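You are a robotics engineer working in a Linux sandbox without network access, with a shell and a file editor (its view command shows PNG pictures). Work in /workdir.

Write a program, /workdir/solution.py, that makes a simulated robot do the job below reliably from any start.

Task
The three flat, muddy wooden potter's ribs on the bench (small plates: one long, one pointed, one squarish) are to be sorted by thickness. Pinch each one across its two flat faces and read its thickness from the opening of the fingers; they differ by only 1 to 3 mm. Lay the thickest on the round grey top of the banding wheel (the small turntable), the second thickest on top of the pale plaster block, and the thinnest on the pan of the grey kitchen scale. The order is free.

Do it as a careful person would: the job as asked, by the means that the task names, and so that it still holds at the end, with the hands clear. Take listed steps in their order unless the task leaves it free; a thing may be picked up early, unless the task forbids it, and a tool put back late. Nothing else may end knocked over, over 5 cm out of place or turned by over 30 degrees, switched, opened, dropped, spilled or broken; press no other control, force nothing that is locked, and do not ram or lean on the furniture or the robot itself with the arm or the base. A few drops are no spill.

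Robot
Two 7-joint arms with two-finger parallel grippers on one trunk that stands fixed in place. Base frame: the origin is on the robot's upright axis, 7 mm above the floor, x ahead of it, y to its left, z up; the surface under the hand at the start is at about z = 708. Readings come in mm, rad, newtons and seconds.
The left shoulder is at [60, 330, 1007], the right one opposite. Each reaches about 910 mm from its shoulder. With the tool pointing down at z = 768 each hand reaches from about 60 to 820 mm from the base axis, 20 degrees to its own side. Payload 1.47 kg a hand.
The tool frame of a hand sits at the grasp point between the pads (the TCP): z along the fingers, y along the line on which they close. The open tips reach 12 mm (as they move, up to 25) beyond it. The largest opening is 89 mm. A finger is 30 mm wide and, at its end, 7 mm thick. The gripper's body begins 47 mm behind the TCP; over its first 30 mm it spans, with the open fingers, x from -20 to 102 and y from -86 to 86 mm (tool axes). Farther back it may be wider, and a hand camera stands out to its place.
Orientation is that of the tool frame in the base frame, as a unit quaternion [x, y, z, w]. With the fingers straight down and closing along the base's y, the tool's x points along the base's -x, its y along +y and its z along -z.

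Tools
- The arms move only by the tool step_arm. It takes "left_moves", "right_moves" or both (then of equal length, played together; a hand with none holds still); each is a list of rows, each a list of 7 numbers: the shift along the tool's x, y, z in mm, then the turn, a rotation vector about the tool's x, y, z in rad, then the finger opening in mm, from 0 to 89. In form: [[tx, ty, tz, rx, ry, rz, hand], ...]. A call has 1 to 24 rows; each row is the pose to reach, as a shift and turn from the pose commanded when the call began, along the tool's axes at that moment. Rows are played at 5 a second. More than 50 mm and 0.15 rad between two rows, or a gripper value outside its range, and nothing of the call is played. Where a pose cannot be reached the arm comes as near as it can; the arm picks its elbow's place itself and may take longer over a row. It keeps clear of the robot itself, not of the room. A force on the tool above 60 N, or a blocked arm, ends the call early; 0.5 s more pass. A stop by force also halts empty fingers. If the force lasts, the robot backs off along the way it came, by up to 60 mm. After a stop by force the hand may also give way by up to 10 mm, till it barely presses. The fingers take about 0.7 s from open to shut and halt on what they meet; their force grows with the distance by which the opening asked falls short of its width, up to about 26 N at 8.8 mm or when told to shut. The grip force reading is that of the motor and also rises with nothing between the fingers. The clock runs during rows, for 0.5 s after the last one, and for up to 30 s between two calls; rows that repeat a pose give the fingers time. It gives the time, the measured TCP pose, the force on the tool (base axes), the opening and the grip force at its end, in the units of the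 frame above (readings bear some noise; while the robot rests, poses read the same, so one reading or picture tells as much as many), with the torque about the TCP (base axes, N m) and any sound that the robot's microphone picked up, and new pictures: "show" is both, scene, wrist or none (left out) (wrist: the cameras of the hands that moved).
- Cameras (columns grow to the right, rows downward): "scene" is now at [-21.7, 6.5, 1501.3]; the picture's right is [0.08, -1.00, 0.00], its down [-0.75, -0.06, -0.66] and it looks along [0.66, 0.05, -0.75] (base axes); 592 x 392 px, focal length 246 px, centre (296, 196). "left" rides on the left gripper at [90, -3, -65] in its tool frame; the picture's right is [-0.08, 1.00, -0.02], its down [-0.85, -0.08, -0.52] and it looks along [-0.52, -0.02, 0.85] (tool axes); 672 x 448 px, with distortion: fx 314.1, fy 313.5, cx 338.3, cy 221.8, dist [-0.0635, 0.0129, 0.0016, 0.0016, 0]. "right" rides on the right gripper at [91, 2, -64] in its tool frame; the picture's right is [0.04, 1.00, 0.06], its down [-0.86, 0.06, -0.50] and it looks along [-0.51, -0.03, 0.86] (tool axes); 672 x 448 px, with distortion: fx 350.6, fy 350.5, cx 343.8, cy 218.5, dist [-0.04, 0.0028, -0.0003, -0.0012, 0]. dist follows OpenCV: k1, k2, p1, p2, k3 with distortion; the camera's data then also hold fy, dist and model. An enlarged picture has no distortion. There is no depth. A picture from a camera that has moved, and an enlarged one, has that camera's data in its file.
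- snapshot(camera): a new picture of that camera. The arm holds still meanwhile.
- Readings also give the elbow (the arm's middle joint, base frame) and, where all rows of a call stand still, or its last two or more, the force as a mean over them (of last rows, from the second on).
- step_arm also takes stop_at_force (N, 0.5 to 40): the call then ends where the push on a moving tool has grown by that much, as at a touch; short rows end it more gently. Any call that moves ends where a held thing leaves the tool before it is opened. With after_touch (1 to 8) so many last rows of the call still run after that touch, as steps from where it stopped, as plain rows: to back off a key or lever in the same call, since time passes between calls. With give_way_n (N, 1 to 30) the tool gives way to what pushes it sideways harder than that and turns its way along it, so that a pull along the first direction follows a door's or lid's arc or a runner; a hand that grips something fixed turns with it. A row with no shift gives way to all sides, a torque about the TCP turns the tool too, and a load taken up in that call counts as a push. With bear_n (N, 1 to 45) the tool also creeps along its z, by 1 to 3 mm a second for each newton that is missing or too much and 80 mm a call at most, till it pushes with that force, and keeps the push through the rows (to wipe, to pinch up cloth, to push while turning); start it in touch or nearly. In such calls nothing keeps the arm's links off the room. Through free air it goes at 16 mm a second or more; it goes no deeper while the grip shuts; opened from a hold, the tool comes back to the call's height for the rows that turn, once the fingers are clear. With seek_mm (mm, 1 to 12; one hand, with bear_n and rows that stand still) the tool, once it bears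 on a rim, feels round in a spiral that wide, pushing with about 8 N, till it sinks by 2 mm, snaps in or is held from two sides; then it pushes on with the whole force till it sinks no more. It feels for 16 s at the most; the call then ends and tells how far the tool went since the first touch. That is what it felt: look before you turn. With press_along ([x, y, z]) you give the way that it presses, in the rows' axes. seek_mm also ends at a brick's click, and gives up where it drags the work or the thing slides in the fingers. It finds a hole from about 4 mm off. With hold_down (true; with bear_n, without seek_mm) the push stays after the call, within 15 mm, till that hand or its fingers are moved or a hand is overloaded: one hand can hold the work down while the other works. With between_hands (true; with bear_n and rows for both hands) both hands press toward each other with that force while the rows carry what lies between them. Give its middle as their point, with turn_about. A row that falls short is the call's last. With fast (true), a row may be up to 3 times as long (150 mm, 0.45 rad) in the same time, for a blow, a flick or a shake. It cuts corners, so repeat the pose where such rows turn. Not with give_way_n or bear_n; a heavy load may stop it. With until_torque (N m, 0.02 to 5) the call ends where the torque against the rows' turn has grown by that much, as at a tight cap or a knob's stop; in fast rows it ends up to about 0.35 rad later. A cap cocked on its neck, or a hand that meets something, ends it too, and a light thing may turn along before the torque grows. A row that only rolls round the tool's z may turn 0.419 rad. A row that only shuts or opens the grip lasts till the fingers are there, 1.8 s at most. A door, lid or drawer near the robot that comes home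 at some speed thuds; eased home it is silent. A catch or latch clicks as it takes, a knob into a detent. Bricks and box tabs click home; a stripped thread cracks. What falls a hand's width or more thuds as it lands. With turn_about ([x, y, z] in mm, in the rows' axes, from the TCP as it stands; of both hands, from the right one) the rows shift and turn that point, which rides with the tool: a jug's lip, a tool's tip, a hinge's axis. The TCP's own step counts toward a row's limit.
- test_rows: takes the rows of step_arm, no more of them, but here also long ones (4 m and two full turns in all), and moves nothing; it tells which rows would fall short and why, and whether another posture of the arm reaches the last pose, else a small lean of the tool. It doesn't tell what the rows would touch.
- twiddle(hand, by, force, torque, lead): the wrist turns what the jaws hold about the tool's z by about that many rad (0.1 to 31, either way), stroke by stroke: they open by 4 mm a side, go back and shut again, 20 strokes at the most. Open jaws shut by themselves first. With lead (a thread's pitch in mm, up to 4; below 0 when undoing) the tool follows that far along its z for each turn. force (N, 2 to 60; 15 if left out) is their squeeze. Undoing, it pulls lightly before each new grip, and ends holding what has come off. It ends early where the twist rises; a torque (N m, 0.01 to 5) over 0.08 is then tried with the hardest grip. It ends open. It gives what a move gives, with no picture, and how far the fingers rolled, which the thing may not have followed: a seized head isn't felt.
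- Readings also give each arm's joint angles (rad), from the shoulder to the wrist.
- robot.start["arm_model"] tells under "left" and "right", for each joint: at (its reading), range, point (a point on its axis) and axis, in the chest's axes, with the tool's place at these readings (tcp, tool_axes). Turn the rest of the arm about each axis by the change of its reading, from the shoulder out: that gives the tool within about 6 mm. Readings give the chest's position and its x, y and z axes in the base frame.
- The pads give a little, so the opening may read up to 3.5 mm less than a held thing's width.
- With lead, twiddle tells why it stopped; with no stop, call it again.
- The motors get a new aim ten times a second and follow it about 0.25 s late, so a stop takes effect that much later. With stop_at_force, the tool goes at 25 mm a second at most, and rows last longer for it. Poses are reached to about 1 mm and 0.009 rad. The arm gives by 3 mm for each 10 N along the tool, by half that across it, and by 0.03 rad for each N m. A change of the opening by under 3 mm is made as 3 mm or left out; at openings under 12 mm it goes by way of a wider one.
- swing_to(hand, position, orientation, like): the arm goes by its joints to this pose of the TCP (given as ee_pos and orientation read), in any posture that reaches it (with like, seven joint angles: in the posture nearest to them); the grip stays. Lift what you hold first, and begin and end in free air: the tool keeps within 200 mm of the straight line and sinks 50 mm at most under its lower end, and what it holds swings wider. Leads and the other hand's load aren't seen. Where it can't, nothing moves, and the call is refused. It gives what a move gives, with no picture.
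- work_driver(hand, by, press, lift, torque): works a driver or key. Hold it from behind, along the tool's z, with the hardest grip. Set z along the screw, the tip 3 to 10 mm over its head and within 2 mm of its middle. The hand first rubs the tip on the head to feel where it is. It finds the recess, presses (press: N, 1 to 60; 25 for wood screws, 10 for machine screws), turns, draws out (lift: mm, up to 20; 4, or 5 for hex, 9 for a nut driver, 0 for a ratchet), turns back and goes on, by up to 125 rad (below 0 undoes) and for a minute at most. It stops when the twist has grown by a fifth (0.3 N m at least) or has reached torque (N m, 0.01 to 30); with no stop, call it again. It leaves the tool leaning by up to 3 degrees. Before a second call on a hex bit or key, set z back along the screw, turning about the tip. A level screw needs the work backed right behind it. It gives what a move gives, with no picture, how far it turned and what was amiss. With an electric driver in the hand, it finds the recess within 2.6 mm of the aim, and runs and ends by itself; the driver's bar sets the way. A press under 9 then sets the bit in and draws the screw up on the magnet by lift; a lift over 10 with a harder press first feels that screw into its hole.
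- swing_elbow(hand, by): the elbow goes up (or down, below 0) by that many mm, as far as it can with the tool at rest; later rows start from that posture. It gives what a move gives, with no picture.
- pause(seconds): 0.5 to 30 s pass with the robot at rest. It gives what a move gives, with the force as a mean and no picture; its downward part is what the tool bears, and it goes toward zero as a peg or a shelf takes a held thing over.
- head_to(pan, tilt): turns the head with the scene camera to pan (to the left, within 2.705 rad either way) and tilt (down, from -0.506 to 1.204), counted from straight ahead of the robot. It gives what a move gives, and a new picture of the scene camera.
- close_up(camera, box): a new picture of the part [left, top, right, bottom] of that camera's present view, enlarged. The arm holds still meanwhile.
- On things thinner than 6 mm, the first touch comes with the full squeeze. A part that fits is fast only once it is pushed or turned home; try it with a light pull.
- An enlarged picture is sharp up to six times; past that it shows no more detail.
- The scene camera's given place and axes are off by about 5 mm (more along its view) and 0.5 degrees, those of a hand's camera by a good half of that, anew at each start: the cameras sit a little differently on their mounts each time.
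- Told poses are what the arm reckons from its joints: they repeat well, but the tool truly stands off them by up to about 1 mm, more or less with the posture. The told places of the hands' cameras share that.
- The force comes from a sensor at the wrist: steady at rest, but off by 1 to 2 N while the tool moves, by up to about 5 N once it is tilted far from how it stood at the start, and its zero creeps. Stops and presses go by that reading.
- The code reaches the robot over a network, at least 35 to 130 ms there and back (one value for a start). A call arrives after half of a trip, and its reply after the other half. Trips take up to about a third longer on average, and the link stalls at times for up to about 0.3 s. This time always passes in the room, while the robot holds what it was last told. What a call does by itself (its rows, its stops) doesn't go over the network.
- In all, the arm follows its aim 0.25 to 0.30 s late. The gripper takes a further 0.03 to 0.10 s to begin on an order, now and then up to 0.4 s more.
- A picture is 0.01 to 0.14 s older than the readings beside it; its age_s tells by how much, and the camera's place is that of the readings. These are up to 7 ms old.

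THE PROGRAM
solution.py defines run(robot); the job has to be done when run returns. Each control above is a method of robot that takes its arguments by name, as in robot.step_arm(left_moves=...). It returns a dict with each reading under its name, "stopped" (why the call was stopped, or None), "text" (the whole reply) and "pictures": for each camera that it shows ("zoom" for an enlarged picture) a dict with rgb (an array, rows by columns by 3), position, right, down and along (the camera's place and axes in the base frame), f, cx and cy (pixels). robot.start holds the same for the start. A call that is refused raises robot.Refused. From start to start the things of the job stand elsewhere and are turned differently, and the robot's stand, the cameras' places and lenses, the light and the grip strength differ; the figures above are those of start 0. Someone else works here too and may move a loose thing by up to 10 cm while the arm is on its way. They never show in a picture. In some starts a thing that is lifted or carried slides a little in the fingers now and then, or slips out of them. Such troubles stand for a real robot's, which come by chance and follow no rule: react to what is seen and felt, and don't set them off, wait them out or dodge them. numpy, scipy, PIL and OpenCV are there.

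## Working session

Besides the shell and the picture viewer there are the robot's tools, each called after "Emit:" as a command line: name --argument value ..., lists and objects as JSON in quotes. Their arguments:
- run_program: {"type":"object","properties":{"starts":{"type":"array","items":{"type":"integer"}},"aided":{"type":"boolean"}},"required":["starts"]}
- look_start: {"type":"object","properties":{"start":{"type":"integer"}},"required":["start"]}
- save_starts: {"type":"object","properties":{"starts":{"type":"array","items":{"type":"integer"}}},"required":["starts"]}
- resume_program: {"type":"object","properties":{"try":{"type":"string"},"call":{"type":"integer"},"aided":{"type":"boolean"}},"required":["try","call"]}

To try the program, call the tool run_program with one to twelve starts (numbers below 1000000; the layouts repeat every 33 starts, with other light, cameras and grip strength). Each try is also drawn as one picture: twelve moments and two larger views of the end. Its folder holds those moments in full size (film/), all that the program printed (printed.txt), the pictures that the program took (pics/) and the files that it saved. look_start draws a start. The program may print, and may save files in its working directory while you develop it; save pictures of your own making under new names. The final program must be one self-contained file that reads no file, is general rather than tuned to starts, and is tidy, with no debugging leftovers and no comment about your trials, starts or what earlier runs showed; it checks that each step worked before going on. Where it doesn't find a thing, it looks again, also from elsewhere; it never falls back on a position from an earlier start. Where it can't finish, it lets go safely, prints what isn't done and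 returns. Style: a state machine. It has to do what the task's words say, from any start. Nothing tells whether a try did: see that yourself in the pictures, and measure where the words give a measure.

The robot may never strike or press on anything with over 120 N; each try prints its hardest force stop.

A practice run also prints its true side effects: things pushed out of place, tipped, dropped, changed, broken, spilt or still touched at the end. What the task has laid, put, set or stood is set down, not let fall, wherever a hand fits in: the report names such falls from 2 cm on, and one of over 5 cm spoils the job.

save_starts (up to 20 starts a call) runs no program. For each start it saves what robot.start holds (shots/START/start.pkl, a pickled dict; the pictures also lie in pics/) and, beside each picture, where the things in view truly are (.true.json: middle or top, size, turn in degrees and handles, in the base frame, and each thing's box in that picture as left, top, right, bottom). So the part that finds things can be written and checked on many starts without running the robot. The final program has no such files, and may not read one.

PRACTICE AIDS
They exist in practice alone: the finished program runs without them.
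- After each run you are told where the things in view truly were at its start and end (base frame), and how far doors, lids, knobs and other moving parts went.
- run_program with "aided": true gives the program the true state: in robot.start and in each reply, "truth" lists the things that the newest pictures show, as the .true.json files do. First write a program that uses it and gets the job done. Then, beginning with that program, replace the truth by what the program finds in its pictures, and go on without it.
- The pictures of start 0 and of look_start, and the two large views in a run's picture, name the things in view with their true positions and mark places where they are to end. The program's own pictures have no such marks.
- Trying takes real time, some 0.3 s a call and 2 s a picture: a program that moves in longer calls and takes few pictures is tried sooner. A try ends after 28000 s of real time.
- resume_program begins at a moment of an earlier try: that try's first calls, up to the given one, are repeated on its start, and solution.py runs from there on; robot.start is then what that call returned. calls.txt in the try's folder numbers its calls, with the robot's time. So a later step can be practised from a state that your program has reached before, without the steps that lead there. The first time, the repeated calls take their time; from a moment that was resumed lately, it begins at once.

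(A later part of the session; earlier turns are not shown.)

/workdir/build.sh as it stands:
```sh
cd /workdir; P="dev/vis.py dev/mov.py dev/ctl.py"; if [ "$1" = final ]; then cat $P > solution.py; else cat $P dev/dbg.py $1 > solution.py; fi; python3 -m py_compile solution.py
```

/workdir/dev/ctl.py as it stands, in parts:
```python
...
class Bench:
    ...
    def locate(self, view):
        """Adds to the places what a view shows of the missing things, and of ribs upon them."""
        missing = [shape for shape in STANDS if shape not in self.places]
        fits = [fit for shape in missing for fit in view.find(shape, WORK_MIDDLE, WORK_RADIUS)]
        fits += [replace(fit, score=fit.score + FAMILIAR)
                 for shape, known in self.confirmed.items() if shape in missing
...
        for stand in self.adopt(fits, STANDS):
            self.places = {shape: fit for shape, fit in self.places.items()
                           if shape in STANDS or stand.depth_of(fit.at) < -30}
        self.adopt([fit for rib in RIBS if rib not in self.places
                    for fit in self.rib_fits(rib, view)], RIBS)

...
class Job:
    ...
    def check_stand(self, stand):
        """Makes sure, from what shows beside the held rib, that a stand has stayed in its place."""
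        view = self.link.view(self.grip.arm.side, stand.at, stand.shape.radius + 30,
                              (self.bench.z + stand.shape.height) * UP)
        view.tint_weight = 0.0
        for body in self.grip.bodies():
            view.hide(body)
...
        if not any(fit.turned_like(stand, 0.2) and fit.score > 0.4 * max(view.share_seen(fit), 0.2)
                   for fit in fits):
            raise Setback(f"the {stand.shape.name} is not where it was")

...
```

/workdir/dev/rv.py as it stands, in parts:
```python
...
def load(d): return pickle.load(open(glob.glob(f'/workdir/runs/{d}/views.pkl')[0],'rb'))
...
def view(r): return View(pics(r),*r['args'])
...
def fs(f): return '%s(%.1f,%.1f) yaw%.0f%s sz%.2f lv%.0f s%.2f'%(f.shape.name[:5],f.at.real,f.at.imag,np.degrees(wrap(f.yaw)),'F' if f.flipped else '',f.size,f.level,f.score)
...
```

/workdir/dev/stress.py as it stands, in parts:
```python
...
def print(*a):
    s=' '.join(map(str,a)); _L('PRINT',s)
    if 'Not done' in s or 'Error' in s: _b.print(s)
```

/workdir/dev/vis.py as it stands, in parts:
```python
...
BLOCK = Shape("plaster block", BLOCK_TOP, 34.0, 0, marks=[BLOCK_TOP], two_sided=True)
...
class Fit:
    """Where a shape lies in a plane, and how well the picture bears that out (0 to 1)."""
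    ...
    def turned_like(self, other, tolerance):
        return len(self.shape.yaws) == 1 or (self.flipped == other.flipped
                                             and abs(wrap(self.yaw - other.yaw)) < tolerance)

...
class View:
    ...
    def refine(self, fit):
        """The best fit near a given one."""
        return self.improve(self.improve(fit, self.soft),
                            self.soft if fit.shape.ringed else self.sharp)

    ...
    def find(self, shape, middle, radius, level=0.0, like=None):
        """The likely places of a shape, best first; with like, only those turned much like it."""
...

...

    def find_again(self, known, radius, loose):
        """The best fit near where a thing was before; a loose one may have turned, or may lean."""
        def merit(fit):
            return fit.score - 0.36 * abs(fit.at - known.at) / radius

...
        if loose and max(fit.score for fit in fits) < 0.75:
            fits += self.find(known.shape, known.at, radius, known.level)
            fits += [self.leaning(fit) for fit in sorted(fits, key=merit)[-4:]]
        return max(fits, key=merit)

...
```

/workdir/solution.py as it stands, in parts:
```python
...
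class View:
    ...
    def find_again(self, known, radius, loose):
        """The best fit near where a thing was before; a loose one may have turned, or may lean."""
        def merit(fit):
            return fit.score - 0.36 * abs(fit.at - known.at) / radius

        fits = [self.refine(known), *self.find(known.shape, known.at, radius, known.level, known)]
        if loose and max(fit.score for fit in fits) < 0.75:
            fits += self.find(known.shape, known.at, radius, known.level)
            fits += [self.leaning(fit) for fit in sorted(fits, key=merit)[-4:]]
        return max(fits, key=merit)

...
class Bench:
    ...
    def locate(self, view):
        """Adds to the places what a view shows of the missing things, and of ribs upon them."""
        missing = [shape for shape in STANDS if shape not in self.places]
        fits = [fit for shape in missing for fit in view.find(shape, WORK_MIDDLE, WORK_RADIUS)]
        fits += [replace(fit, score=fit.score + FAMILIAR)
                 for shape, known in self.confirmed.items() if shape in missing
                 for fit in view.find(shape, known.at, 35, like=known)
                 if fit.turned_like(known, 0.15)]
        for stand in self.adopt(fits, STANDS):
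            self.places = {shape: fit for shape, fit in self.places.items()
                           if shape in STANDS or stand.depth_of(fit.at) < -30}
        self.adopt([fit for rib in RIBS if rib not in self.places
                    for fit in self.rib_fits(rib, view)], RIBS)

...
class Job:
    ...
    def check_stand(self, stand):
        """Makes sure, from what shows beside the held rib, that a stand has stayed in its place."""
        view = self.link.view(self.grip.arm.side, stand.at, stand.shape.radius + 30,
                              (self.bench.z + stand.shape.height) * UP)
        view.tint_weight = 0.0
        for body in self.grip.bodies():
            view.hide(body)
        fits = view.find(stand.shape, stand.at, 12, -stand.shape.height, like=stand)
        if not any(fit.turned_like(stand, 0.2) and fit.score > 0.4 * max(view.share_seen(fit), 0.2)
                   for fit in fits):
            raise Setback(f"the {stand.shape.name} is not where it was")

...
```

View /workdir/a.png

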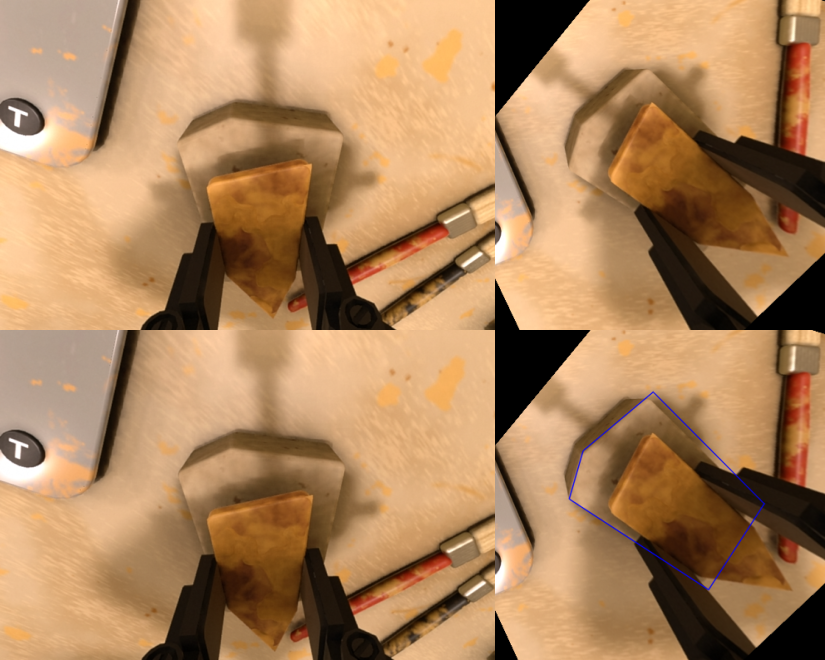

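```bash
cd /workdir; python3 - <<'E'
s=open('dev/ctl.py').read()
old='''        fits = view.find(stand.shape, stand.at, 12, -stand.shape.height, like=stand)
'''
if old in s:
    s=s.replace(old,'''        fits = view.find_like(replace(stand, level=-stand.shape.height), 12)
''')
    s=s.replace('''                 for fit in view.find(shape, known.at, 35, like=known)
                 if fit.turned_like(known, 0.15)]''','''                 for fit in view.find_like(known, 35) if fit.turned_like(known, 0.15)]''')
    open('dev/ctl.py','w').write(s)
s=open('dev/vis.py').read()
if 'def find_like' not in s:
    s=s.replace('''    def find_again(self''','''    def find_like(self, known, radius):
        """The fits near where a thing was before, and turned much as it was."""
        return [self.refine(known), *self.find(known.shape, known.at, radius, known.level, known)]

    def find_again(self''')
    s=s.replace('''        fits = [self.refine(known), *self.find(known.shape, known.at, radius, known.level, known)]
        if loose''','''        fits = self.find_like(known, radius)
        if loose''')
    open('dev/vis.py','w').write(s)
E
grep -n "find_like" dev/vis.py dev/ctl.py | cut -c1-130; cd dev; python3 - <<'E'
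from rv import *
R=load('021_start102')
for i in (59,66):
    r=R[i]; V=view(r); V.tint_weight=0; q=r['finds'][0]; k=replace(Fit(BLOCK,*q[4]),level=-34.)
    print([fs(f) for f in V.find_like(k,12)[:2]])
E
```

```text
dev/vis.py:337:    def find_like(self, known, radius):
dev/vis.py:346:        fits = self.find_like(known, radius)
dev/ctl.py:70:                 for fit in view.find_like(known, 35) if fit.turned_like(known, 0.15)]
dev/ctl.py:316:        fits = view.find_like(replace(stand, level=-stand.shape.height), 12)
['plast(633.7,-218.4) yaw-59 sz1.03 lv-34 s0.40', 'plast(638.9,-217.7) yaw-59 sz0.94 lv-34 s0.38']
['plast(638.2,-217.7) yaw-59 sz0.95 lv-34 s0.40', 'plast(638.2,-217.6) yaw-59 sz0.95 lv-34 s0.40']
```

```bash
cd /workdir; sh build.sh; awk 'length>100' dev/{vis,mov,ctl}.py; ls runs | tail -1
```

```text
021_start111
```

Emit:
run_program --starts '[100,108,110,112,113,114,115,116,117,118,119,120]' --aided true

```text
start 100: the program ran to its end; ended at 408 s after 239 calls; force stops 0; side effects: none; picture: runs/022_start100/film.png
truly, at the start (base frame, mm): long wooden rib middle [429.0, 199.0, 728.0], turned 88.0 degrees; banding wheel top [753.0, 81.0, 805.0], turned -105.0 degrees; pointed wooden rib middle [428.0, 47.0, 727.0], turned 171.0 degrees; plaster block middle [403.0, -361.0, 741.0], turned -76.0 degrees; square wooden rib middle [305.0, -119.0, 727.0], turned 135.0 degrees; kitchen scale pan top [659.0, -280.0, 742.0], turned -85.0 degrees; kitchen scale tare button middle [560.0, -343.0, 743.0], slid to -0.0 (shut 0.0, open 2.0); kitchen scale middle [641.0, -281.0, 733.0], turned -85.0 degrees; red glaze brush middle [621.0, -436.0, 731.0], turned -15.0 degrees; black slip brush middle [606.0, -498.0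, 731.0], turned 1.0 degrees; blue jar lid middle [860.0, -421.0, 823.0], turned -90.0 degrees; calliper leg middle [557.0, 5.0, 732.0], turned to 0.0 degrees (shut 0.0, open 70.0); blue glaze jar middle [860.0, -421.0, 776.0], turned -90.0 degrees; lid callipers middle [598.0, -11.0, 727.0], turned -89.0 degrees; green slip bowl middle [650.0, -655.0, 753.0], turned -95.0 degrees; green jar lid middle [879.0, -553.0, 823.0], turned -103.0 degrees
truly, at the end (base frame, mm): long wooden rib middle [757.0, 80.0, 809.0], turned 140.0 degrees; banding wheel top [753.0, 81.0, 805.0], turned -104.0 degrees; pointed wooden rib middle [408.0, -361.0, 761.0], turned 93.0 degrees; plaster block middle [404.0, -360.0, 741.0], turned -77.0 degrees; square wooden rib middle [653.0, -278.0, 745.0], turned -154.0 degrees; kitchen scale pan top [659.0, -280.0, 742.0], turned -85.0 degrees; wet clay dab middle [609.0, 611.0, 737.0]; black slip brush middle [606.0, -498.0, 731.0], turned 1.0 degrees
truly, parts that move: kitchen scale tare button slides from 0 (shut) to 2 (open) mm: -0 at the start, -0 to -0 on the way, -0 at the end; calliper leg turns from 0 (shut) to 70 (open) degrees: 0 at the start, 0 to 0 on the way, 0 at the end; banding wheel top turns from 0 (shut) to 360 (open) degrees: -0 at the start, -0 to 0.7 on the way, 0.7 at the end; top bench drawer slides from 0 (shut) to 360 (open) mm: 0 at the start, 0 to 0 on the way, 0 at the end; left cupboard door turns from 0 (shut) to 100 (open) degrees: 0 at the start, 0 to 0 on the way, 0 at the end; middle bench drawer slides from 0 (shut) to 360 (open) mm: -0 at the start, -0 to -0 on the way, -0 at the end
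Across the long rib the fingers read 8.0 mm.
Across the pointed rib the fingers read 6.1 mm.
Across the squarish rib the fingers read 5.1 mm.
The long rib lies on the banding wheel.
The pointed rib lies on the plaster block.
The squarish rib lies on the kitchen scale.

start 108: the program ran to its end; ended at 391 s after 241 calls; force stops 0; side effects: none; picture: runs/022_start108/film.png
truly, at the start (base frame, mm): long wooden rib middle [438.0, 256.0, 710.0], turned -163.0 degrees; banding wheel top [740.0, 245.0, 787.0], turned -104.0 degrees; pointed wooden rib middle [319.0, 81.0, 709.0], turned 144.0 degrees; plaster block middle [421.0, -341.0, 723.0], turned -92.0 degrees; square wooden rib middle [371.0, -40.0, 708.0], turned 2.0 degrees; kitchen scale pan top [716.0, -109.0, 724.0], turned -82.0 degrees; kitchen scale tare button middle [621.0, -179.0, 725.0], slid to -0.0 (shut 0.0, open 2.0); kitchen scale middle [698.0, -112.0, 715.0], turned -82.0 degrees; red glaze brush middle [720.0, -268.0, 712.0], turned 3.0 degrees; black slip brush middle [693.0, -340.0, 712.0], turned 11.0 degrees; lid callipers middle [559.0, 94.0, 709.0], turned -140.0 degrees; calliper leg middle [545.0, 136.0, 714.0], turned to 0.0 degrees (shut 0.0, open 70.0); blue jar lid middle [930.0, -220.0, 805.0], turned -80.0 degrees; banding wheel top middle [740.0, 245.0, 779.0], turned to -0.0 degrees (shut 0.0, open 360.0); blue glaze jar middle [930.0, -220.0, 757.0], turned -80.0 degrees; green slip bowl middle [765.0, -486.0, 735.0], turned -85.0 degrees
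truly, at the end (base frame, mm): long wooden rib middle [740.0, 248.0, 791.0], turned 152.0 degrees; banding wheel top [740.0, 245.0, 787.0], turned -104.0 degrees; pointed wooden rib middle [424.0, -341.0, 743.0], turned 76.0 degrees; plaster block middle [421.0, -341.0, 723.0], turned -92.0 degrees; square wooden rib middle [719.0, -110.0, 726.0], turned 38.0 degrees; kitchen scale pan top [716.0, -109.0, 724.0], turned -82.0 degrees; kitchen scale tare button middle [621.0, -179.0, 725.0], slid to -0.0 (shut 0.0, open 2.0); black slip brush middle [693.0, -340.0, 712.0], turned 11.0 degrees; red glaze brush middle [720.0, -268.0, 712.0], turned 3.0 degrees; muddy round sponge middle [541.0, 686.0, 717.0]; wet clay dab middle [501.0, 753.0, 719.0]; kitchen scale middle [698.0, -112.0, 715.0], turned -82.0 degrees; middle-sized clay ball middle [606.0, 463.0, 737.0]; green slip bowl middle [765.0, -486.0, 735.0], turned -85.0 degrees
truly, parts that move: kitchen scale tare button slides from 0 (shut) to 2 (open) mm: -0 at the start, -0 to -0 on the way, -0 at the end; calliper leg turns from 0 (shut) to 70 (open) degrees: 0 at the start, 0 to 0 on the way, 0 at the end; banding wheel top turns from 0 (shut) to 360 (open) degrees: -0 at the start, -0 to 0.1 on the way, 0.1 at the end; left cupboard door turns from 0 (shut) to 100 (open) degrees: 0 at the start, 0 to 0 on the way, 0 at the end; top bench drawer slides from 0 (shut) to 360 (open) mm: 0 at the start, 0 to 0 on the way, 0 at the end; middle bench drawer slides from 0 (shut) to 360 (open) mm: -0 at the start, -0 to -0 on the way, -0 at the end; right cupboard door turns from 0 (shut) to 100 (open) degrees: 0 at the start, 0 to 0 on the way, 0 at the end
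Across the long rib the fingers read 8.1 mm.
Across the pointed rib the fingers read 5.9 mm.
PICK: the squarish rib is not where it was
Across the squarish rib the fingers read 5.2 mm.
The long rib lies on the banding wheel.
The pointed rib lies on the plaster block.
The squarish rib lies on the kitchen scale.

start 110: the program ran to its end; ended at 566 s after 369 calls; force stops 0; side effects: none; picture: runs/022_start110/film.png
truly, at the start (base frame, mm): long wooden rib middle [477.0, 198.0, 717.0], turned -114.0 degrees; banding wheel top [747.0, 118.0, 794.0], turned -93.0 degrees; pointed wooden rib middle [337.0, 71.0, 716.0], turned -172.0 degrees; plaster block middle [325.0, -353.0, 730.0], turned 81.0 degrees; square wooden rib middle [338.0, -167.0, 716.0], turned 66.0 degrees; kitchen scale pan top [674.0, -267.0, 731.0], turned -106.0 degrees; calliper leg middle [528.0, 28.0, 722.0], turned to 0.0 degrees (shut 0.0, open 70.0); lid callipers middle [545.0, -13.0, 716.0], turned -134.0 degrees; kitchen scale tare button middle [559.0, -292.0, 732.0], slid to -0.0 (shut 0.0, open 2.0); banding wheel top middle [747.0, 118.0, 786.0], turned to -0.0 degrees (shut 0.0, open 360.0); banding wheel middle [747.0, 118.0, 738.0], turned -93.0 degrees; kitchen scale middle [657.0, -262.0, 722.0], turned -106.0 degrees; middle-sized clay ball middle [627.0, 352.0, 744.0]
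truly, at the end (base frame, mm): long wooden rib middle [749.0, 116.0, 798.0], turned -39.0 degrees; banding wheel top [747.0, 118.0, 794.0], turned -94.0 degrees; pointed wooden rib middle [322.0, -351.0, 750.0], turned -106.0 degrees; plaster block middle [325.0, -353.0, 730.0], turned 81.0 degrees; square wooden rib middle [679.0, -269.0, 734.0], turned 24.0 degrees; kitchen scale pan top [674.0, -267.0, 731.0], turned -106.0 degrees; wet clay dab middle [551.0, 651.0, 726.0]; muddy round sponge middle [584.0, 580.0, 725.0]
truly, parts that move: calliper leg turns from 0 (shut) to 70 (open) degrees: 0 at the start, 0 to 0 on the way, 0 at the end; kitchen scale tare button slides from 0 (shut) to 2 (open) mm: -0 at the start, -0 to -0 on the way, -0 at the end; banding wheel top turns from 0 (shut) to 360 (open) degrees: -0 at the start, -0 to -0 on the way, -0 at the end; top bench drawer slides from 0 (shut) to 360 (open) mm: 0 at the start, 0 to 0 on the way, 0 at the end; middle bench drawer slides from 0 (shut) to 360 (open) mm: 0 at the start, 0 to 0 on the way, 0 at the end; left cupboard door turns from 0 (shut) to 100 (open) degrees: 0 at the start, 0 to 0 on the way, 0 at the end
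PICK: the long rib is not where it was
PICK: stopped in row 3 (left hand): the held thing left the tool; the commanded pose is now the measured one
Across the pointed rib the fingers read 6.0 mm.
HAND_OVER: stopped in row 6 (left hand): the held thing left the tool; the commanded pose is now the measured one
Across the squarish rib the fingers read 5.3 mm.
HAND_OVER: stopped in row 14 (left hand): the held thing left the tool; the commanded pose is now the measured one
Across the long rib the fingers read 8.1 mm.
PUT_DOWN: stopped in row 2 (left hand): the held thing left the tool; the commanded pose is now the measured one
DELIVER: stopped in row 19 (right hand): the held thing left the tool; the commanded pose is now the measured one
DELIVER: stopped in row 3 (left hand): the held thing left the tool; the commanded pose is now the measured one
The long rib lies on the banding wheel.
The pointed rib lies on the plaster block.
The squarish rib lies on the kitchen scale.

start 112: the program ran to its end; ended at 764 s after 472 calls; force stops 0; side effects: none; picture: runs/022_start112/film.png
truly, at the start (base frame, mm): long wooden rib middle [472.0, 206.0, 710.0], turned 65.0 degrees; banding wheel top [777.0, 186.0, 787.0], turned -96.0 degrees; pointed wooden rib middle [334.0, 73.0, 709.0], turned 102.0 degrees; plaster block middle [392.0, -366.0, 723.0], turned 102.0 degrees; square wooden rib middle [456.0, -21.0, 709.0], turned 62.0 degrees; kitchen scale pan top [721.0, -151.0, 724.0], turned -65.0 degrees; kitchen scale tare button middle [649.0, -245.0, 726.0], slid to -0.0 (shut 0.0, open 2.0); calliper leg middle [535.0, 59.0, 715.0], turned to 0.0 degrees (shut 0.0, open 70.0); kitchen scale middle [704.0, -159.0, 715.0], turned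 -65.0 degrees; lid callipers middle [566.0, 27.0, 709.0], turned -114.0 degrees; red glaze brush middle [693.0, -345.0, 713.0], turned -8.0 degrees; black slip brush middle [686.0, -409.0, 713.0], turned 8.0 degrees; middle-sized clay ball middle [646.0, 398.0, 737.0]; banding wheel top middle [777.0, 186.0, 779.0], turned to -0.0 degrees (shut 0.0, open 360.0); banding wheel middle [777.0, 186.0, 731.0], turned -96.0 degrees; top bench drawer middle [484.0, 268.0, 566.0], slid to 0.0 (shut 0.0, open 360.0)
truly, at the end (base frame, mm): long wooden rib middle [777.0, 189.0, 791.0], turned 147.0 degrees; banding wheel top [777.0, 186.0, 787.0], turned -96.0 degrees; pointed wooden rib middle [387.0, -365.0, 743.0], turned 91.0 degrees; plaster block middle [392.0, -366.0, 723.0], turned 102.0 degrees; square wooden rib middle [725.0, -153.0, 727.0], turned 32.0 degrees; kitchen scale pan top [721.0, -151.0, 724.0], turned -65.0 degrees; wet clay dab middle [558.0, 693.0, 719.0]; muddy round sponge middle [593.0, 624.0, 718.0]
truly, parts that move: kitchen scale tare button slides from 0 (shut) to 2 (open) mm: -0 at the start, -0 to -0 on the way, -0 at the end; calliper leg turns from 0 (shut) to 70 (open) degrees: 0 at the start, 0 to 0 on the way, 0 at the end; banding wheel top turns from 0 (shut) to 360 (open) degrees: -0 at the start, -0.3 to -0 on the way, -0.3 at the end; top bench drawer slides from 0 (shut) to 360 (open) mm: 0 at the start, 0 to 0 on the way, 0 at the end; left cupboard door turns from 0 (shut) to 100 (open) degrees: 0 at the start, 0 to 0 on the way, 0 at the end; middle bench drawer slides from 0 (shut) to 360 (open) mm: -0 at the start, -0 to -0 on the way, -0 at the end; right cupboard door turns from 0 (shut) to 100 (open) degrees: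 0 at the start, 0 to 0 on the way, 0 at the end
Across the long rib the fingers read 8.1 mm.
Across the pointed rib the fingers read 6.0 mm.
PICK: the fingers did not get down beside the squarish rib
PICK: the fingers did not get down beside the squarish rib
PICK: the fingers did not get down beside the squarish rib
HAND_OVER: stopped (left hand): the held thing left the tool; the commanded pose is now the measured one
PICK: the squarish rib has left the fingers
HAND_OVER: stopped in row 3 (left hand): the held thing left the tool; the commanded pose is now the measured one
Across the squarish rib the fingers read 5.3 mm.
The long rib lies on the banding wheel.
The pointed rib lies on the plaster block.
The squarish rib lies on the kitchen scale.

start 113: the program ran to its end; ended at 390 s after 237 calls; force stops 0; side effects: none; picture: runs/022_start113/film.png
truly, at the start (base frame, mm): long wooden rib middle [523.0, 213.0, 721.0], turned 51.0 degrees; banding wheel top [791.0, 119.0, 798.0], turned -84.0 degrees; pointed wooden rib middle [401.0, 64.0, 720.0], turned -71.0 degrees; plaster block middle [404.0, -402.0, 734.0], turned -128.0 degrees; square wooden rib middle [507.0, -153.0, 720.0], turned -81.0 degrees; kitchen scale pan top [693.0, -221.0, 735.0], turned -87.0 degrees; kitchen scale tare button middle [592.0, -282.0, 736.0], slid to -0.0 (shut 0.0, open 2.0); black slip brush middle [593.0, -458.0, 724.0], turned -17.0 degrees; calliper leg middle [540.0, 67.0, 725.0], turned to 0.0 degrees (shut 0.0, open 70.0); red glaze brush middle [697.0, -405.0, 724.0], turned -21.0 degrees; kitchen scale middle [675.0, -222.0, 726.0], turned -87.0 degrees; lid callipers middle [577.0, 43.0, 720.0], turned -100.0 degrees; green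 slip bowl middle [678.0, -609.0, 746.0], turned -96.0 degrees; blue jar lid middle [893.0, -380.0, 816.0], turned -91.0 degrees; banding wheel top middle [791.0, 119.0, 790.0], turned to -0.0 degrees (shut 0.0, open 360.0); blue glaze jar middle [893.0, -380.0, 769.0], turned -91.0 degrees
truly, at the end (base frame, mm): long wooden rib middle [792.0, 115.0, 802.0], turned -38.0 degrees; banding wheel top [791.0, 119.0, 798.0], turned -84.0 degrees; pointed wooden rib middle [405.0, -406.0, 754.0], turned -135.0 degrees; plaster block middle [404.0, -402.0, 734.0], turned -128.0 degrees; square wooden rib middle [698.0, -223.0, 738.0], turned 29.0 degrees; kitchen scale pan top [693.0, -221.0, 735.0], turned -87.0 degrees
truly, parts that move: kitchen scale tare button slides from 0 (shut) to 2 (open) mm: -0 at the start, -0 to -0 on the way, -0 at the end; calliper leg turns from 0 (shut) to 70 (open) degrees: 0 at the start, 0 to 0 on the way, 0 at the end; banding wheel top turns from 0 (shut) to 360 (open) degrees: -0 at the start, -0.1 to -0 on the way, -0.1 at the end; top bench drawer slides from 0 (shut) to 360 (open) mm: 0 at the start, 0 to 0 on the way, 0 at the end; left cupboard door turns from 0 (shut) to 100 (open) degrees: 0 at the start, 0 to 0 on the way, 0 at the end; middle bench drawer slides from 0 (shut) to 360 (open) mm: 0 at the start, 0 to 0 on the way, 0 at the end; right cupboard door turns from 0 (shut) to 100 (open) degrees: 0 at the start, 0 to 0 on the way, 0 at the end
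Across the long rib the fingers read 8.1 mm.
PICK: the pointed rib is not where it was
Across the pointed rib the fingers read 5.9 mm.
Across the squarish rib the fingers read 5.3 mm.
The long rib lies on the banding wheel.
The pointed rib lies on the plaster block.
The squarish rib lies on the kitchen scale.

start 114: the program ran to its end; ended at 387 s after 234 calls; force stops 0; side effects: none; picture: runs/022_start114/film.png
truly, at the start (base frame, mm): long wooden rib middle [442.0, 308.0, 711.0], turned 3.0 degrees; banding wheel top [801.0, 175.0, 788.0], turned -84.0 degrees; pointed wooden rib middle [351.0, 210.0, 710.0], turned -71.0 degrees; plaster block middle [456.0, -246.0, 724.0], turned -50.0 degrees; square wooden rib middle [526.0, 63.0, 710.0], turned 116.0 degrees; kitchen scale pan top [750.0, -62.0, 725.0], turned -85.0 degrees; kitchen scale tare button middle [652.0, -127.0, 726.0], slid to -0.0 (shut 0.0, open 2.0); calliper leg middle [592.0, 264.0, 715.0], turned to 0.0 degrees (shut 0.0, open 70.0); kitchen scale middle [733.0, -64.0, 716.0], turned -85.0 degrees; lid callipers middle [610.0, 223.0, 710.0], turned -134.0 degrees
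truly, at the end (base frame, mm): long wooden rib middle [804.0, 171.0, 792.0], turned -34.0 degrees; banding wheel top [801.0, 175.0, 788.0], turned -84.0 degrees; pointed wooden rib middle [459.0, -243.0, 744.0], turned 120.0 degrees; plaster block middle [456.0, -246.0, 724.0], turned -50.0 degrees; square wooden rib middle [745.0, -63.0, 728.0], turned -138.0 degrees; kitchen scale pan top [750.0, -62.0, 725.0], turned -85.0 degrees; wet clay dab middle [577.0, 674.0, 720.0]
truly, parts that move: kitchen scale tare button slides from 0 (shut) to 2 (open) mm: -0 at the start, -0 to -0 on the way, -0 at the end; calliper leg turns from 0 (shut) to 70 (open) degrees: 0 at the start, 0 to 0 on the way, 0 at the end; top bench drawer slides from 0 (shut) to 360 (open) mm: 0 at the start, 0 to 0 on the way, 0 at the end; banding wheel top turns from 0 (shut) to 360 (open) degrees: -0 at the start, -0 to 0.2 on the way, 0.2 at the end; left cupboard door turns from 0 (shut) to 100 (open) degrees: 0 at the start, 0 to 0 on the way, 0 at the end; middle bench drawer slides from 0 (shut) to 360 (open) mm: 0 at the start, 0 to 0 on the way, 0 at the end
Across the long rib the fingers read 7.9 mm.
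PICK: the pointed rib is not where it was
Across the pointed rib the fingers read 6.0 mm.
Across the squarish rib the fingers read 5.1 mm.
The long rib lies on the banding wheel.
The pointed rib lies on the plaster block.
The squarish rib lies on the kitchen scale.

start 115: the program ran to its end; ended at 490 s after 286 calls; force stops 0; side effects: none; picture: runs/022_start115/film.png
truly, at the start (base frame, mm): long wooden rib middle [509.0, 237.0, 718.0], turned -132.0 degrees; banding wheel top [806.0, 142.0, 794.0], turned -78.0 degrees; pointed wooden rib middle [384.0, 182.0, 717.0], turned 29.0 degrees; plaster block middle [449.0, -228.0, 731.0], turned -87.0 degrees; square wooden rib middle [481.0, 48.0, 716.0], turned -34.0 degrees; kitchen scale pan top [714.0, -95.0, 732.0], turned -80.0 degrees; kitchen scale tare button middle [621.0, -166.0, 733.0], slid to -0.0 (shut 0.0, open 2.0); kitchen scale middle [696.0, -98.0, 723.0], turned -80.0 degrees; calliper leg middle [611.0, 178.0, 722.0], turned to 0.0 degrees (shut 0.0, open 70.0); lid callipers middle [655.0, 170.0, 716.0], turned -78.0 degrees
truly, at the end (base frame, mm): long wooden rib middle [802.0, 149.0, 798.0], turned 144.0 degrees; banding wheel top [806.0, 142.0, 794.0], turned -80.0 degrees; pointed wooden rib middle [455.0, -227.0, 751.0], turned 82.0 degrees; plaster block middle [449.0, -228.0, 731.0], turned -87.0 degrees; square wooden rib middle [721.0, -94.0, 734.0], turned 42.0 degrees; kitchen scale pan top [714.0, -95.0, 732.0], turned -80.0 degrees; wet clay dab middle [602.0, 649.0, 726.0]
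truly, parts that move: kitchen scale tare button slides from 0 (shut) to 2 (open) mm: -0 at the start, -0 to -0 on the way, -0 at the end; calliper leg turns from 0 (shut) to 70 (open) degrees: 0 at the start, 0 to 0 on the way, 0 at the end; top bench drawer slides from 0 (shut) to 360 (open) mm: 0 at the start, 0 to 0 on the way, 0 at the end; banding wheel top turns from 0 (shut) to 360 (open) degrees: -0 at the start, -1.3 to 0.6 on the way, -1.3 at the end; left cupboard door turns from 0 (shut) to 100 (open) degrees: 0 at the start, 0 to 0 on the way, 0 at the end; middle bench drawer slides from 0 (shut) to 360 (open) mm: -0 at the start, -0 to -0 on the way, -0 at the end
PICK: the long rib has left the fingers
HAND_OVER: stopped in row 4 (left hand): the held thing left the tool; the commanded pose is now the measured one
Across the long rib the fingers read 7.9 mm.
PUT_DOWN: stopped in row 9 (left hand): the held thing left the tool; the commanded pose is now the measured one
Across the pointed rib the fingers read 6.1 mm.
Across the squarish rib the fingers read 5.0 mm.
DELIVER: stopped in row 19 (left hand): the held thing left the tool; the commanded pose is now the measured one
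The long rib lies on the banding wheel.
The pointed rib lies on the plaster block.
The squarish rib lies on the kitchen scale.

start 116: the program ran to its end; ended at 443 s after 283 calls; force stops 0; side effects: none; picture: runs/022_start116/film.png
truly, at the start (base frame, mm): long wooden rib middle [432.0, 115.0, 720.0], turned -130.0 degrees; banding wheel top [738.0, 130.0, 797.0], turned -110.0 degrees; pointed wooden rib middle [312.0, 57.0, 719.0], turned -28.0 degrees; plaster block middle [425.0, -409.0, 733.0], turned -159.0 degrees; square wooden rib middle [368.0, -43.0, 718.0], turned 154.0 degrees; kitchen scale pan top [627.0, -207.0, 734.0], turned -90.0 degrees; kitchen scale tare button middle [523.0, -261.0, 735.0], slid to -0.0 (shut 0.0, open 2.0); calliper leg middle [553.0, 122.0, 724.0], turned to 0.0 degrees (shut 0.0, open 70.0); lid callipers middle [571.0, 82.0, 719.0], turned -134.0 degrees; kitchen scale middle [609.0, -206.0, 725.0], turned -90.0 degrees; red glaze brush middle [606.0, -401.0, 722.0], turned -13.0 degrees; banding wheel top middle [738.0, 130.0, 788.0], turned to -0.0 degrees (shut 0.0, open 360.0); black slip brush middle [593.0, -464.0, 722.0], turned 3.0 degrees; middle-sized clay ball middle [625.0, 344.0, 747.0]; banding wheel middle [738.0, 130.0, 741.0], turned -110.0 degrees; blue jar lid middle [845.0, -380.0, 815.0], turned -88.0 degrees
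truly, at the end (base frame, mm): long wooden rib middle [740.0, 126.0, 801.0], turned -37.0 degrees; banding wheel top [738.0, 130.0, 797.0], turned -110.0 degrees; pointed wooden rib middle [423.0, -409.0, 753.0], turned -169.0 degrees; plaster block middle [425.0, -409.0, 733.0], turned -159.0 degrees; square wooden rib middle [618.0, -205.0, 736.0], turned -147.0 degrees; kitchen scale pan top [627.0, -207.0, 734.0], turned -90.0 degrees; wet clay dab middle [564.0, 645.0, 729.0]; muddy round sponge middle [593.0, 573.0, 727.0]
truly, parts that move: kitchen scale tare button slides from 0 (shut) to 2 (open) mm: -0 at the start, -0 to -0 on the way, -0 at the end; calliper leg turns from 0 (shut) to 70 (open) degrees: 0 at the start, 0 to 0 on the way, 0 at the end; banding wheel top turns from 0 (shut) to 360 (open) degrees: -0 at the start, -0.1 to -0 on the way, -0.1 at the end; top bench drawer slides from 0 (shut) to 360 (open) mm: 0 at the start, 0 to 0 on the way, 0 at the end; middle bench drawer slides from 0 (shut) to 360 (open) mm: 0 at the start, 0 to 0 on the way, 0 at the end; left cupboard door turns from 0 (shut) to 100 (open) degrees: 0 at the start, 0 to 0 on the way, 0 at the end
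PICK: the long rib is not where it was
HAND_OVER: stopped in row 5 (left hand): the held thing left the tool; the commanded pose is now the measured one
HAND_OVER: stopped in row 10 (left hand): the held thing left the tool; the commanded pose is now the measured one
Across the pointed rib the fingers read 6.1 mm.
Across the squarish rib the fingers read 5.1 mm.
Across the long rib the fingers read 8.0 mm.
The long rib lies on the banding wheel.
The pointed rib lies on the plaster block.
The squarish rib lies on the kitchen scale.

start 117: the program ran to its end; ended at 385 s after 237 calls; force stops 0; side effects: none; picture: runs/022_start117/film.png
truly, at the start (base frame, mm): long wooden rib middle [460.0, 189.0, 715.0], turned -137.0 degrees; banding wheel top [804.0, 94.0, 792.0], turned -77.0 degrees; pointed wooden rib middle [388.0, 39.0, 714.0], turned -148.0 degrees; plaster block middle [431.0, -358.0, 728.0], turned 99.0 degrees; square wooden rib middle [386.0, -97.0, 714.0], turned 11.0 degrees; kitchen scale pan top [719.0, -267.0, 729.0], turned -99.0 degrees; kitchen scale tare button middle [608.0, -306.0, 730.0], slid to -0.0 (shut 0.0, open 2.0); calliper leg middle [603.0, -85.0, 719.0], turned to 0.0 degrees (shut 0.0, open 70.0); kitchen scale middle [701.0, -264.0, 720.0], turned -99.0 degrees; red glaze brush middle [673.0, -428.0, 718.0], turned -14.0 degrees; lid callipers middle [642.0, -65.0, 714.0], turned -40.0 degrees; black slip brush middle [659.0, -491.0, 718.0], turned 2.0 degrees
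truly, at the end (base frame, mm): long wooden rib middle [794.0, 99.0, 796.0], turned 143.0 degrees; banding wheel top [804.0, 94.0, 792.0], turned -77.0 degrees; pointed wooden rib middle [427.0, -358.0, 748.0], turned -93.0 degrees; plaster block middle [431.0, -358.0, 728.0], turned 99.0 degrees; square wooden rib middle [720.0, -268.0, 732.0], turned 23.0 degrees; kitchen scale pan top [719.0, -267.0, 729.0], turned -99.0 degrees
truly, parts that move: kitchen scale tare button slides from 0 (shut) to 2 (open) mm: -0 at the start, -0 to -0 on the way, -0 at the end; calliper leg turns from 0 (shut) to 70 (open) degrees: 0 at the start, 0 to 0 on the way, 0 at the end; top bench drawer slides from 0 (shut) to 360 (open) mm: 0 at the start, 0 to 0 on the way, 0 at the end; banding wheel top turns from 0 (shut) to 360 (open) degrees: -0 at the start, -0 to 0.7 on the way, 0.7 at the end; middle bench drawer slides from 0 (shut) to 360 (open) mm: 0 at the start, 0 to 0 on the way, 0 at the end; left cupboard door turns from 0 (shut) to 100 (open) degrees: 0 at the start, 0 to 0 on the way, 0 at the end
Across the long rib the fingers read 8.0 mm.
Across the pointed rib the fingers read 6.1 mm.
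HAND_OVER: stopped in row 1 (left hand): the held thing left the tool; the commanded pose is now the measured one
Across the squarish rib the fingers read 5.1 mm.
The long rib lies on the banding wheel.
The pointed rib lies on the plaster block.
The squarish rib lies on the kitchen scale.

start 118: the program ran to its end; ended at 432 s after 261 calls; force stops 0; side effects: none; picture: runs/022_start118/film.png
truly, at the start (base frame, mm): long wooden rib middle [418.0, 177.0, 712.0], turned -136.0 degrees; banding wheel top [749.0, 216.0, 789.0], turned -72.0 degrees; pointed wooden rib middle [326.0, 143.0, 711.0], turned 73.0 degrees; plaster block middle [358.0, -349.0, 725.0], turned -33.0 degrees; square wooden rib middle [449.0, -44.0, 711.0], turned 171.0 degrees; kitchen scale pan top [725.0, -117.0, 726.0], turned -66.0 degrees; calliper leg middle [531.0, 70.0, 717.0], turned to 0.0 degrees (shut 0.0, open 70.0); lid callipers middle [571.0, 51.0, 711.0], turned -94.0 degrees; kitchen scale tare button middle [652.0, -209.0, 727.0], slid to -0.0 (shut 0.0, open 2.0); banding wheel top middle [749.0, 216.0, 781.0], turned to -0.0 degrees (shut 0.0, open 360.0); kitchen scale middle [708.0, -124.0, 717.0], turned -66.0 degrees; middle-sized clay ball middle [630.0, 427.0, 739.0]
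truly, at the end (base frame, mm): long wooden rib middle [752.0, 219.0, 793.0], turned 149.0 degrees; banding wheel top [749.0, 216.0, 789.0], turned -73.0 degrees; pointed wooden rib middle [364.0, -354.0, 745.0], turned 136.0 degrees; plaster block middle [358.0, -349.0, 725.0], turned -33.0 degrees; square wooden rib middle [729.0, -118.0, 729.0], turned 37.0 degrees; kitchen scale pan top [725.0, -117.0, 726.0], turned -66.0 degrees; wet clay dab middle [529.0, 718.0, 721.0]; muddy round sponge middle [568.0, 651.0, 720.0]
truly, parts that move: calliper leg turns from 0 (shut) to 70 (open) degrees: 0 at the start, 0 to 0 on the way, 0 at the end; kitchen scale tare button slides from 0 (shut) to 2 (open) mm: -0 at the start, -0 to -0 on the way, -0 at the end; banding wheel top turns from 0 (shut) to 360 (open) degrees: -0 at the start, -0.6 to -0 on the way, -0.6 at the end; top bench drawer slides from 0 (shut) to 360 (open) mm: 0 at the start, 0 to 0 on the way, 0 at the end; left cupboard door turns from 0 (shut) to 100 (open) degrees: 0 at the start, 0 to 0 on the way, 0 at the end; middle bench drawer slides from 0 (shut) to 360 (open) mm: -0 at the start, -0 to -0 on the way, -0 at the end; right cupboard door turns from 0 (shut) to 100 (open) degrees: 0 at the start, 0 to 0 on the way, 0 at the end
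Across the long rib the fingers read 8.0 mm.
Across the pointed rib the fingers read 6.0 mm.
Across the squarish rib the fingers read 5.3 mm.
DELIVER: stopped in row 11 (right hand): the held thing left the tool; the commanded pose is now the measured one
DELIVER: stopped in row 5 (right hand): the held thing left the tool; the commanded pose is now the measured one
The long rib lies on the banding wheel.
The pointed rib lies on the plaster block.
The squarish rib lies on the kitchen scale.

start 119: the program ran to its end; ended at 375 s after 218 calls; force stops 0; side effects: none; picture: runs/022_start119/film.png
truly, at the start (base frame, mm): long wooden rib middle [572.0, 290.0, 722.0], turned 128.0 degrees; banding wheel top [828.0, 87.0, 799.0], turned -79.0 degrees; pointed wooden rib middle [451.0, 186.0, 721.0], turned 137.0 degrees; plaster block middle [521.0, -205.0, 735.0], turned -168.0 degrees; square wooden rib middle [384.0, -9.0, 721.0], turned 132.0 degrees; kitchen scale pan top [737.0, -109.0, 736.0], turned -87.0 degrees; calliper leg middle [623.0, 145.0, 727.0], turned to 0.0 degrees (shut 0.0, open 70.0); middle-sized clay ball middle [723.0, 326.0, 749.0]; lid callipers middle [652.0, 112.0, 721.0], turned -117.0 degrees; kitchen scale tare button middle [637.0, -169.0, 737.0], slid to -0.0 (shut 0.0, open 2.0)
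truly, at the end (base frame, mm): long wooden rib middle [806.0, 97.0, 803.0], turned 140.0 degrees; banding wheel top [828.0, 87.0, 799.0], turned -79.0 degrees; pointed wooden rib middle [521.0, -211.0, 755.0], turned 0.0 degrees; plaster block middle [521.0, -204.0, 735.0], turned -168.0 degrees; square wooden rib middle [732.0, -109.0, 739.0], turned -140.0 degrees; kitchen scale pan top [738.0, -109.0, 736.0], turned -87.0 degrees
truly, parts that move: calliper leg turns from 0 (shut) to 70 (open) degrees: 0 at the start, 0 to 0 on the way, 0 at the end; kitchen scale tare button slides from 0 (shut) to 2 (open) mm: -0 at the start, -0 to -0 on the way, -0 at the end; top bench drawer slides from 0 (shut) to 360 (open) mm: 0 at the start, 0 to 0 on the way, 0 at the end; banding wheel top turns from 0 (shut) to 360 (open) degrees: -0 at the start, -0.2 to -0 on the way, -0.2 at the end; middle bench drawer slides from 0 (shut) to 360 (open) mm: 0 at the start, 0 to 0 on the way, 0 at the end; left cupboard door turns from 0 (shut) to 100 (open) degrees: 0 at the start, 0 to 0 on the way, 0 at the end
Across the long rib the fingers read 8.0 mm.
Across the pointed rib the fingers read 6.1 mm.
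Across the squarish rib the fingers read 5.1 mm.
The long rib lies on the banding wheel.
The pointed rib lies on the plaster block.
The squarish rib lies on the kitchen scale.

start 120: the program ran to its end; ended at 359 s after 213 calls; force stops 0; side effects: none; picture: runs/022_start120/film.png
truly, at the start (base frame, mm): long wooden rib middle [471.0, 313.0, 714.0], turned 145.0 degrees; banding wheel top [775.0, 177.0, 791.0], turned -72.0 degrees; pointed wooden rib middle [377.0, 98.0, 713.0], turned 5.0 degrees; plaster block middle [520.0, -124.0, 727.0], turned 21.0 degrees; square wooden rib middle [403.0, -66.0, 713.0], turned -1.0 degrees; kitchen scale pan top [738.0, -162.0, 728.0], turned -76.0 degrees; kitchen scale tare button middle [651.0, -241.0, 729.0], slid to -0.0 (shut 0.0, open 2.0); kitchen scale middle [720.0, -167.0, 719.0], turned -76.0 degrees; calliper leg middle [562.0, 89.0, 719.0], turned to 0.0 degrees (shut 0.0, open 70.0); lid callipers middle [605.0, 100.0, 713.0], turned -54.0 degrees; red glaze brush middle [719.0, -351.0, 717.0], turned -6.0 degrees; black slip brush middle [713.0, -415.0, 717.0], turned 10.0 degrees; middle-sized clay ball middle [653.0, 391.0, 741.0]; banding wheel top middle [775.0, 177.0, 783.0], turned to -0.0 degrees (shut 0.0, open 360.0); top bench drawer middle [495.0, 257.0, 570.0], slid to 0.0 (shut 0.0, open 360.0); banding wheel middle [775.0, 177.0, 735.0], turned -72.0 degrees
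truly, at the end (base frame, mm): long wooden rib middle [777.0, 181.0, 795.0], turned 146.0 degrees; banding wheel top [775.0, 177.0, 791.0], turned -72.0 degrees; pointed wooden rib middle [528.0, -120.0, 747.0], turned 9.0 degrees; plaster block middle [520.0, -124.0, 727.0], turned 21.0 degrees; square wooden rib middle [745.0, -162.0, 731.0], turned 33.0 degrees; kitchen scale pan top [738.0, -162.0, 728.0], turned -76.0 degrees; wet clay dab middle [557.0, 684.0, 723.0]; muddy round sponge middle [594.0, 616.0, 722.0]
truly, parts that move: kitchen scale tare button slides from 0 (shut) to 2 (open) mm: -0 at the start, -0 to -0 on the way, -0 at the end; calliper leg turns from 0 (shut) to 70 (open) degrees: 0 at the start, 0 to 0 on the way, 0 at the end; banding wheel top turns from 0 (shut) to 360 (open) degrees: -0 at the start, -0 to 0.1 on the way, 0.1 at the end; top bench drawer slides from 0 (shut) to 360 (open) mm: 0 at the start, 0 to 0 on the way, 0 at the end; left cupboard door turns from 0 (shut) to 100 (open) degrees: 0 at the start, 0 to 0 on the way, 0 at the end; middle bench drawer slides from 0 (shut) to 360 (open) mm: -0 at the start, -0 to -0 on the way, -0 at the end
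Across the long rib the fingers read 8.1 mm.
Across the pointed rib the fingers read 6.1 mm.
Across the squarish rib the fingers read 5.2 mm.
The long rib lies on the banding wheel.
The pointed rib lies on the plaster block.
The squarish rib lies on the kitchen scale.
```

Emit:
run_program --starts '[10,18]' --aided true

```text
start 10: the program ran to its end; ended at 1360 s after 765 calls; force stops 0; side effects: callipers was pushed out of place; picture: runs/023_start10/film.png
truly, at the start (base frame, mm): long wooden rib middle [479.0, 107.0, 713.0], turned -119.0 degrees; banding wheel top [742.0, 142.0, 790.0], turned -92.0 degrees; pointed wooden rib middle [383.0, 11.0, 712.0], turned -95.0 degrees; plaster block middle [313.0, -192.0, 726.0], turned -26.0 degrees; square wooden rib middle [299.0, -57.0, 712.0], turned -66.0 degrees; kitchen scale pan top [673.0, -229.0, 727.0], turned -87.0 degrees; kitchen scale tare button middle [571.0, -289.0, 729.0], slid to -0.0 (shut 0.0, open 2.0); kitchen scale middle [655.0, -230.0, 718.0], turned -87.0 degrees; red glaze brush middle [618.0, -377.0, 716.0], turned 11.0 degrees; calliper leg middle [554.0, 0.0, 718.0], turned to 0.0 degrees (shut 0.0, open 70.0); middle-sized clay ball middle [630.0, 370.0, 740.0]; lid callipers middle [567.0, -42.0, 712.0], turned -140.0 degrees; banding wheel top middle [742.0, 142.0, 782.0], turned to -0.0 degrees (shut 0.0, open 360.0); black slip brush middle [622.0, -438.0, 716.0], turned 5.0 degrees; banding wheel middle [742.0, 142.0, 734.0], turned -92.0 degrees; small clay ball middle [747.0, 342.0, 737.0]
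truly, at the end (base frame, mm): long wooden rib middle [747.0, 144.0, 794.0], turned 144.0 degrees; banding wheel top [742.0, 142.0, 790.0], turned -91.0 degrees; pointed wooden rib middle [321.0, -191.0, 746.0], turned -37.0 degrees; plaster block middle [314.0, -192.0, 726.0], turned -26.0 degrees; square wooden rib middle [668.0, -227.0, 730.0], turned -149.0 degrees; kitchen scale pan top [673.0, -230.0, 727.0], turned -87.0 degrees; wet clay dab middle [560.0, 670.0, 722.0]; muddy round sponge middle [591.0, 599.0, 721.0]
truly, parts that move: kitchen scale tare button slides from 0 (shut) to 2 (open) mm: -0 at the start, -0 to -0 on the way, -0 at the end; calliper leg turns from 0 (shut) to 70 (open) degrees: 0 at the start, 0 to 1.1 on the way, 1.1 at the end; banding wheel top turns from 0 (shut) to 360 (open) degrees: -0 at the start, -0 to 1 on the way, 1 at the end; top bench drawer slides from 0 (shut) to 360 (open) mm: 0 at the start, 0 to 0 on the way, 0 at the end; middle bench drawer slides from 0 (shut) to 360 (open) mm: 0 at the start, 0 to 0 on the way, 0 at the end; left cupboard door turns from 0 (shut) to 100 (open) degrees: 0 at the start, 0 to 0 on the way, 0 at the end

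start 18: the program ran to its end; ended at 1371 s after 783 calls; force stops 0; side effects: paddle rib tipped; paddle rib was dropped, not set down; picture: runs/023_start18/film.png
truly, at the start (base frame, mm): long wooden rib middle [460.0, 189.0, 715.0], turned -137.0 degrees; banding wheel top [804.0, 94.0, 792.0], turned -77.0 degrees; pointed wooden rib middle [388.0, 39.0, 714.0], turned -148.0 degrees; plaster block middle [431.0, -358.0, 728.0], turned 99.0 degrees; square wooden rib middle [386.0, -97.0, 714.0], turned 11.0 degrees; kitchen scale pan top [719.0, -267.0, 729.0], turned -99.0 degrees; kitchen scale tare button middle [608.0, -306.0, 730.0], slid to -0.0 (shut 0.0, open 2.0); calliper leg middle [603.0, -85.0, 719.0], turned to 0.0 degrees (shut 0.0, open 70.0); lid callipers middle [642.0, -65.0, 714.0], turned -40.0 degrees; banding wheel top middle [804.0, 94.0, 784.0], turned to -0.0 degrees (shut 0.0, open 360.0); kitchen scale middle [701.0, -264.0, 720.0], turned -99.0 degrees; red glaze brush middle [673.0, -428.0, 718.0], turned -14.0 degrees; middle-sized clay ball middle [703.0, 316.0, 742.0]; black slip brush middle [659.0, -491.0, 718.0], turned 2.0 degrees; banding wheel middle [804.0, 94.0, 736.0], turned -77.0 degrees
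truly, at the end (base frame, mm): long wooden rib middle [664.0, 38.0, 729.0], turned 168.0 degrees; banding wheel top [804.0, 94.0, 792.0], turned -77.0 degrees; pointed wooden rib middle [425.0, -358.0, 748.0], turned -90.0 degrees; plaster block middle [432.0, -358.0, 728.0], turned 98.0 degrees; square wooden rib middle [582.0, -153.0, 714.0], turned 63.0 degrees; kitchen scale pan top [719.0, -267.0, 729.0], turned -99.0 degrees
truly, parts that move: kitchen scale tare button slides from 0 (shut) to 2 (open) mm: -0 at the start, -0 to -0 on the way, -0 at the end; calliper leg turns from 0 (shut) to 70 (open) degrees: 0 at the start, 0 to 0 on the way, 0 at the end; banding wheel top turns from 0 (shut) to 360 (open) degrees: -0 at the start, -0 to -0 on the way, -0 at the end; top bench drawer slides from 0 (shut) to 360 (open) mm: 0 at the start, 0 to 0 on the way, 0 at the end; middle bench drawer slides from 0 (shut) to 360 (open) mm: 0 at the start, 0 to 0 on the way, 0 at the end; left cupboard door turns from 0 (shut) to 100 (open) degrees: 0 at the start, 0 to 0 on the way, 0 at the end
Not done: the long rib is not on its place.
Not done: the squarish rib is not on its place.
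```

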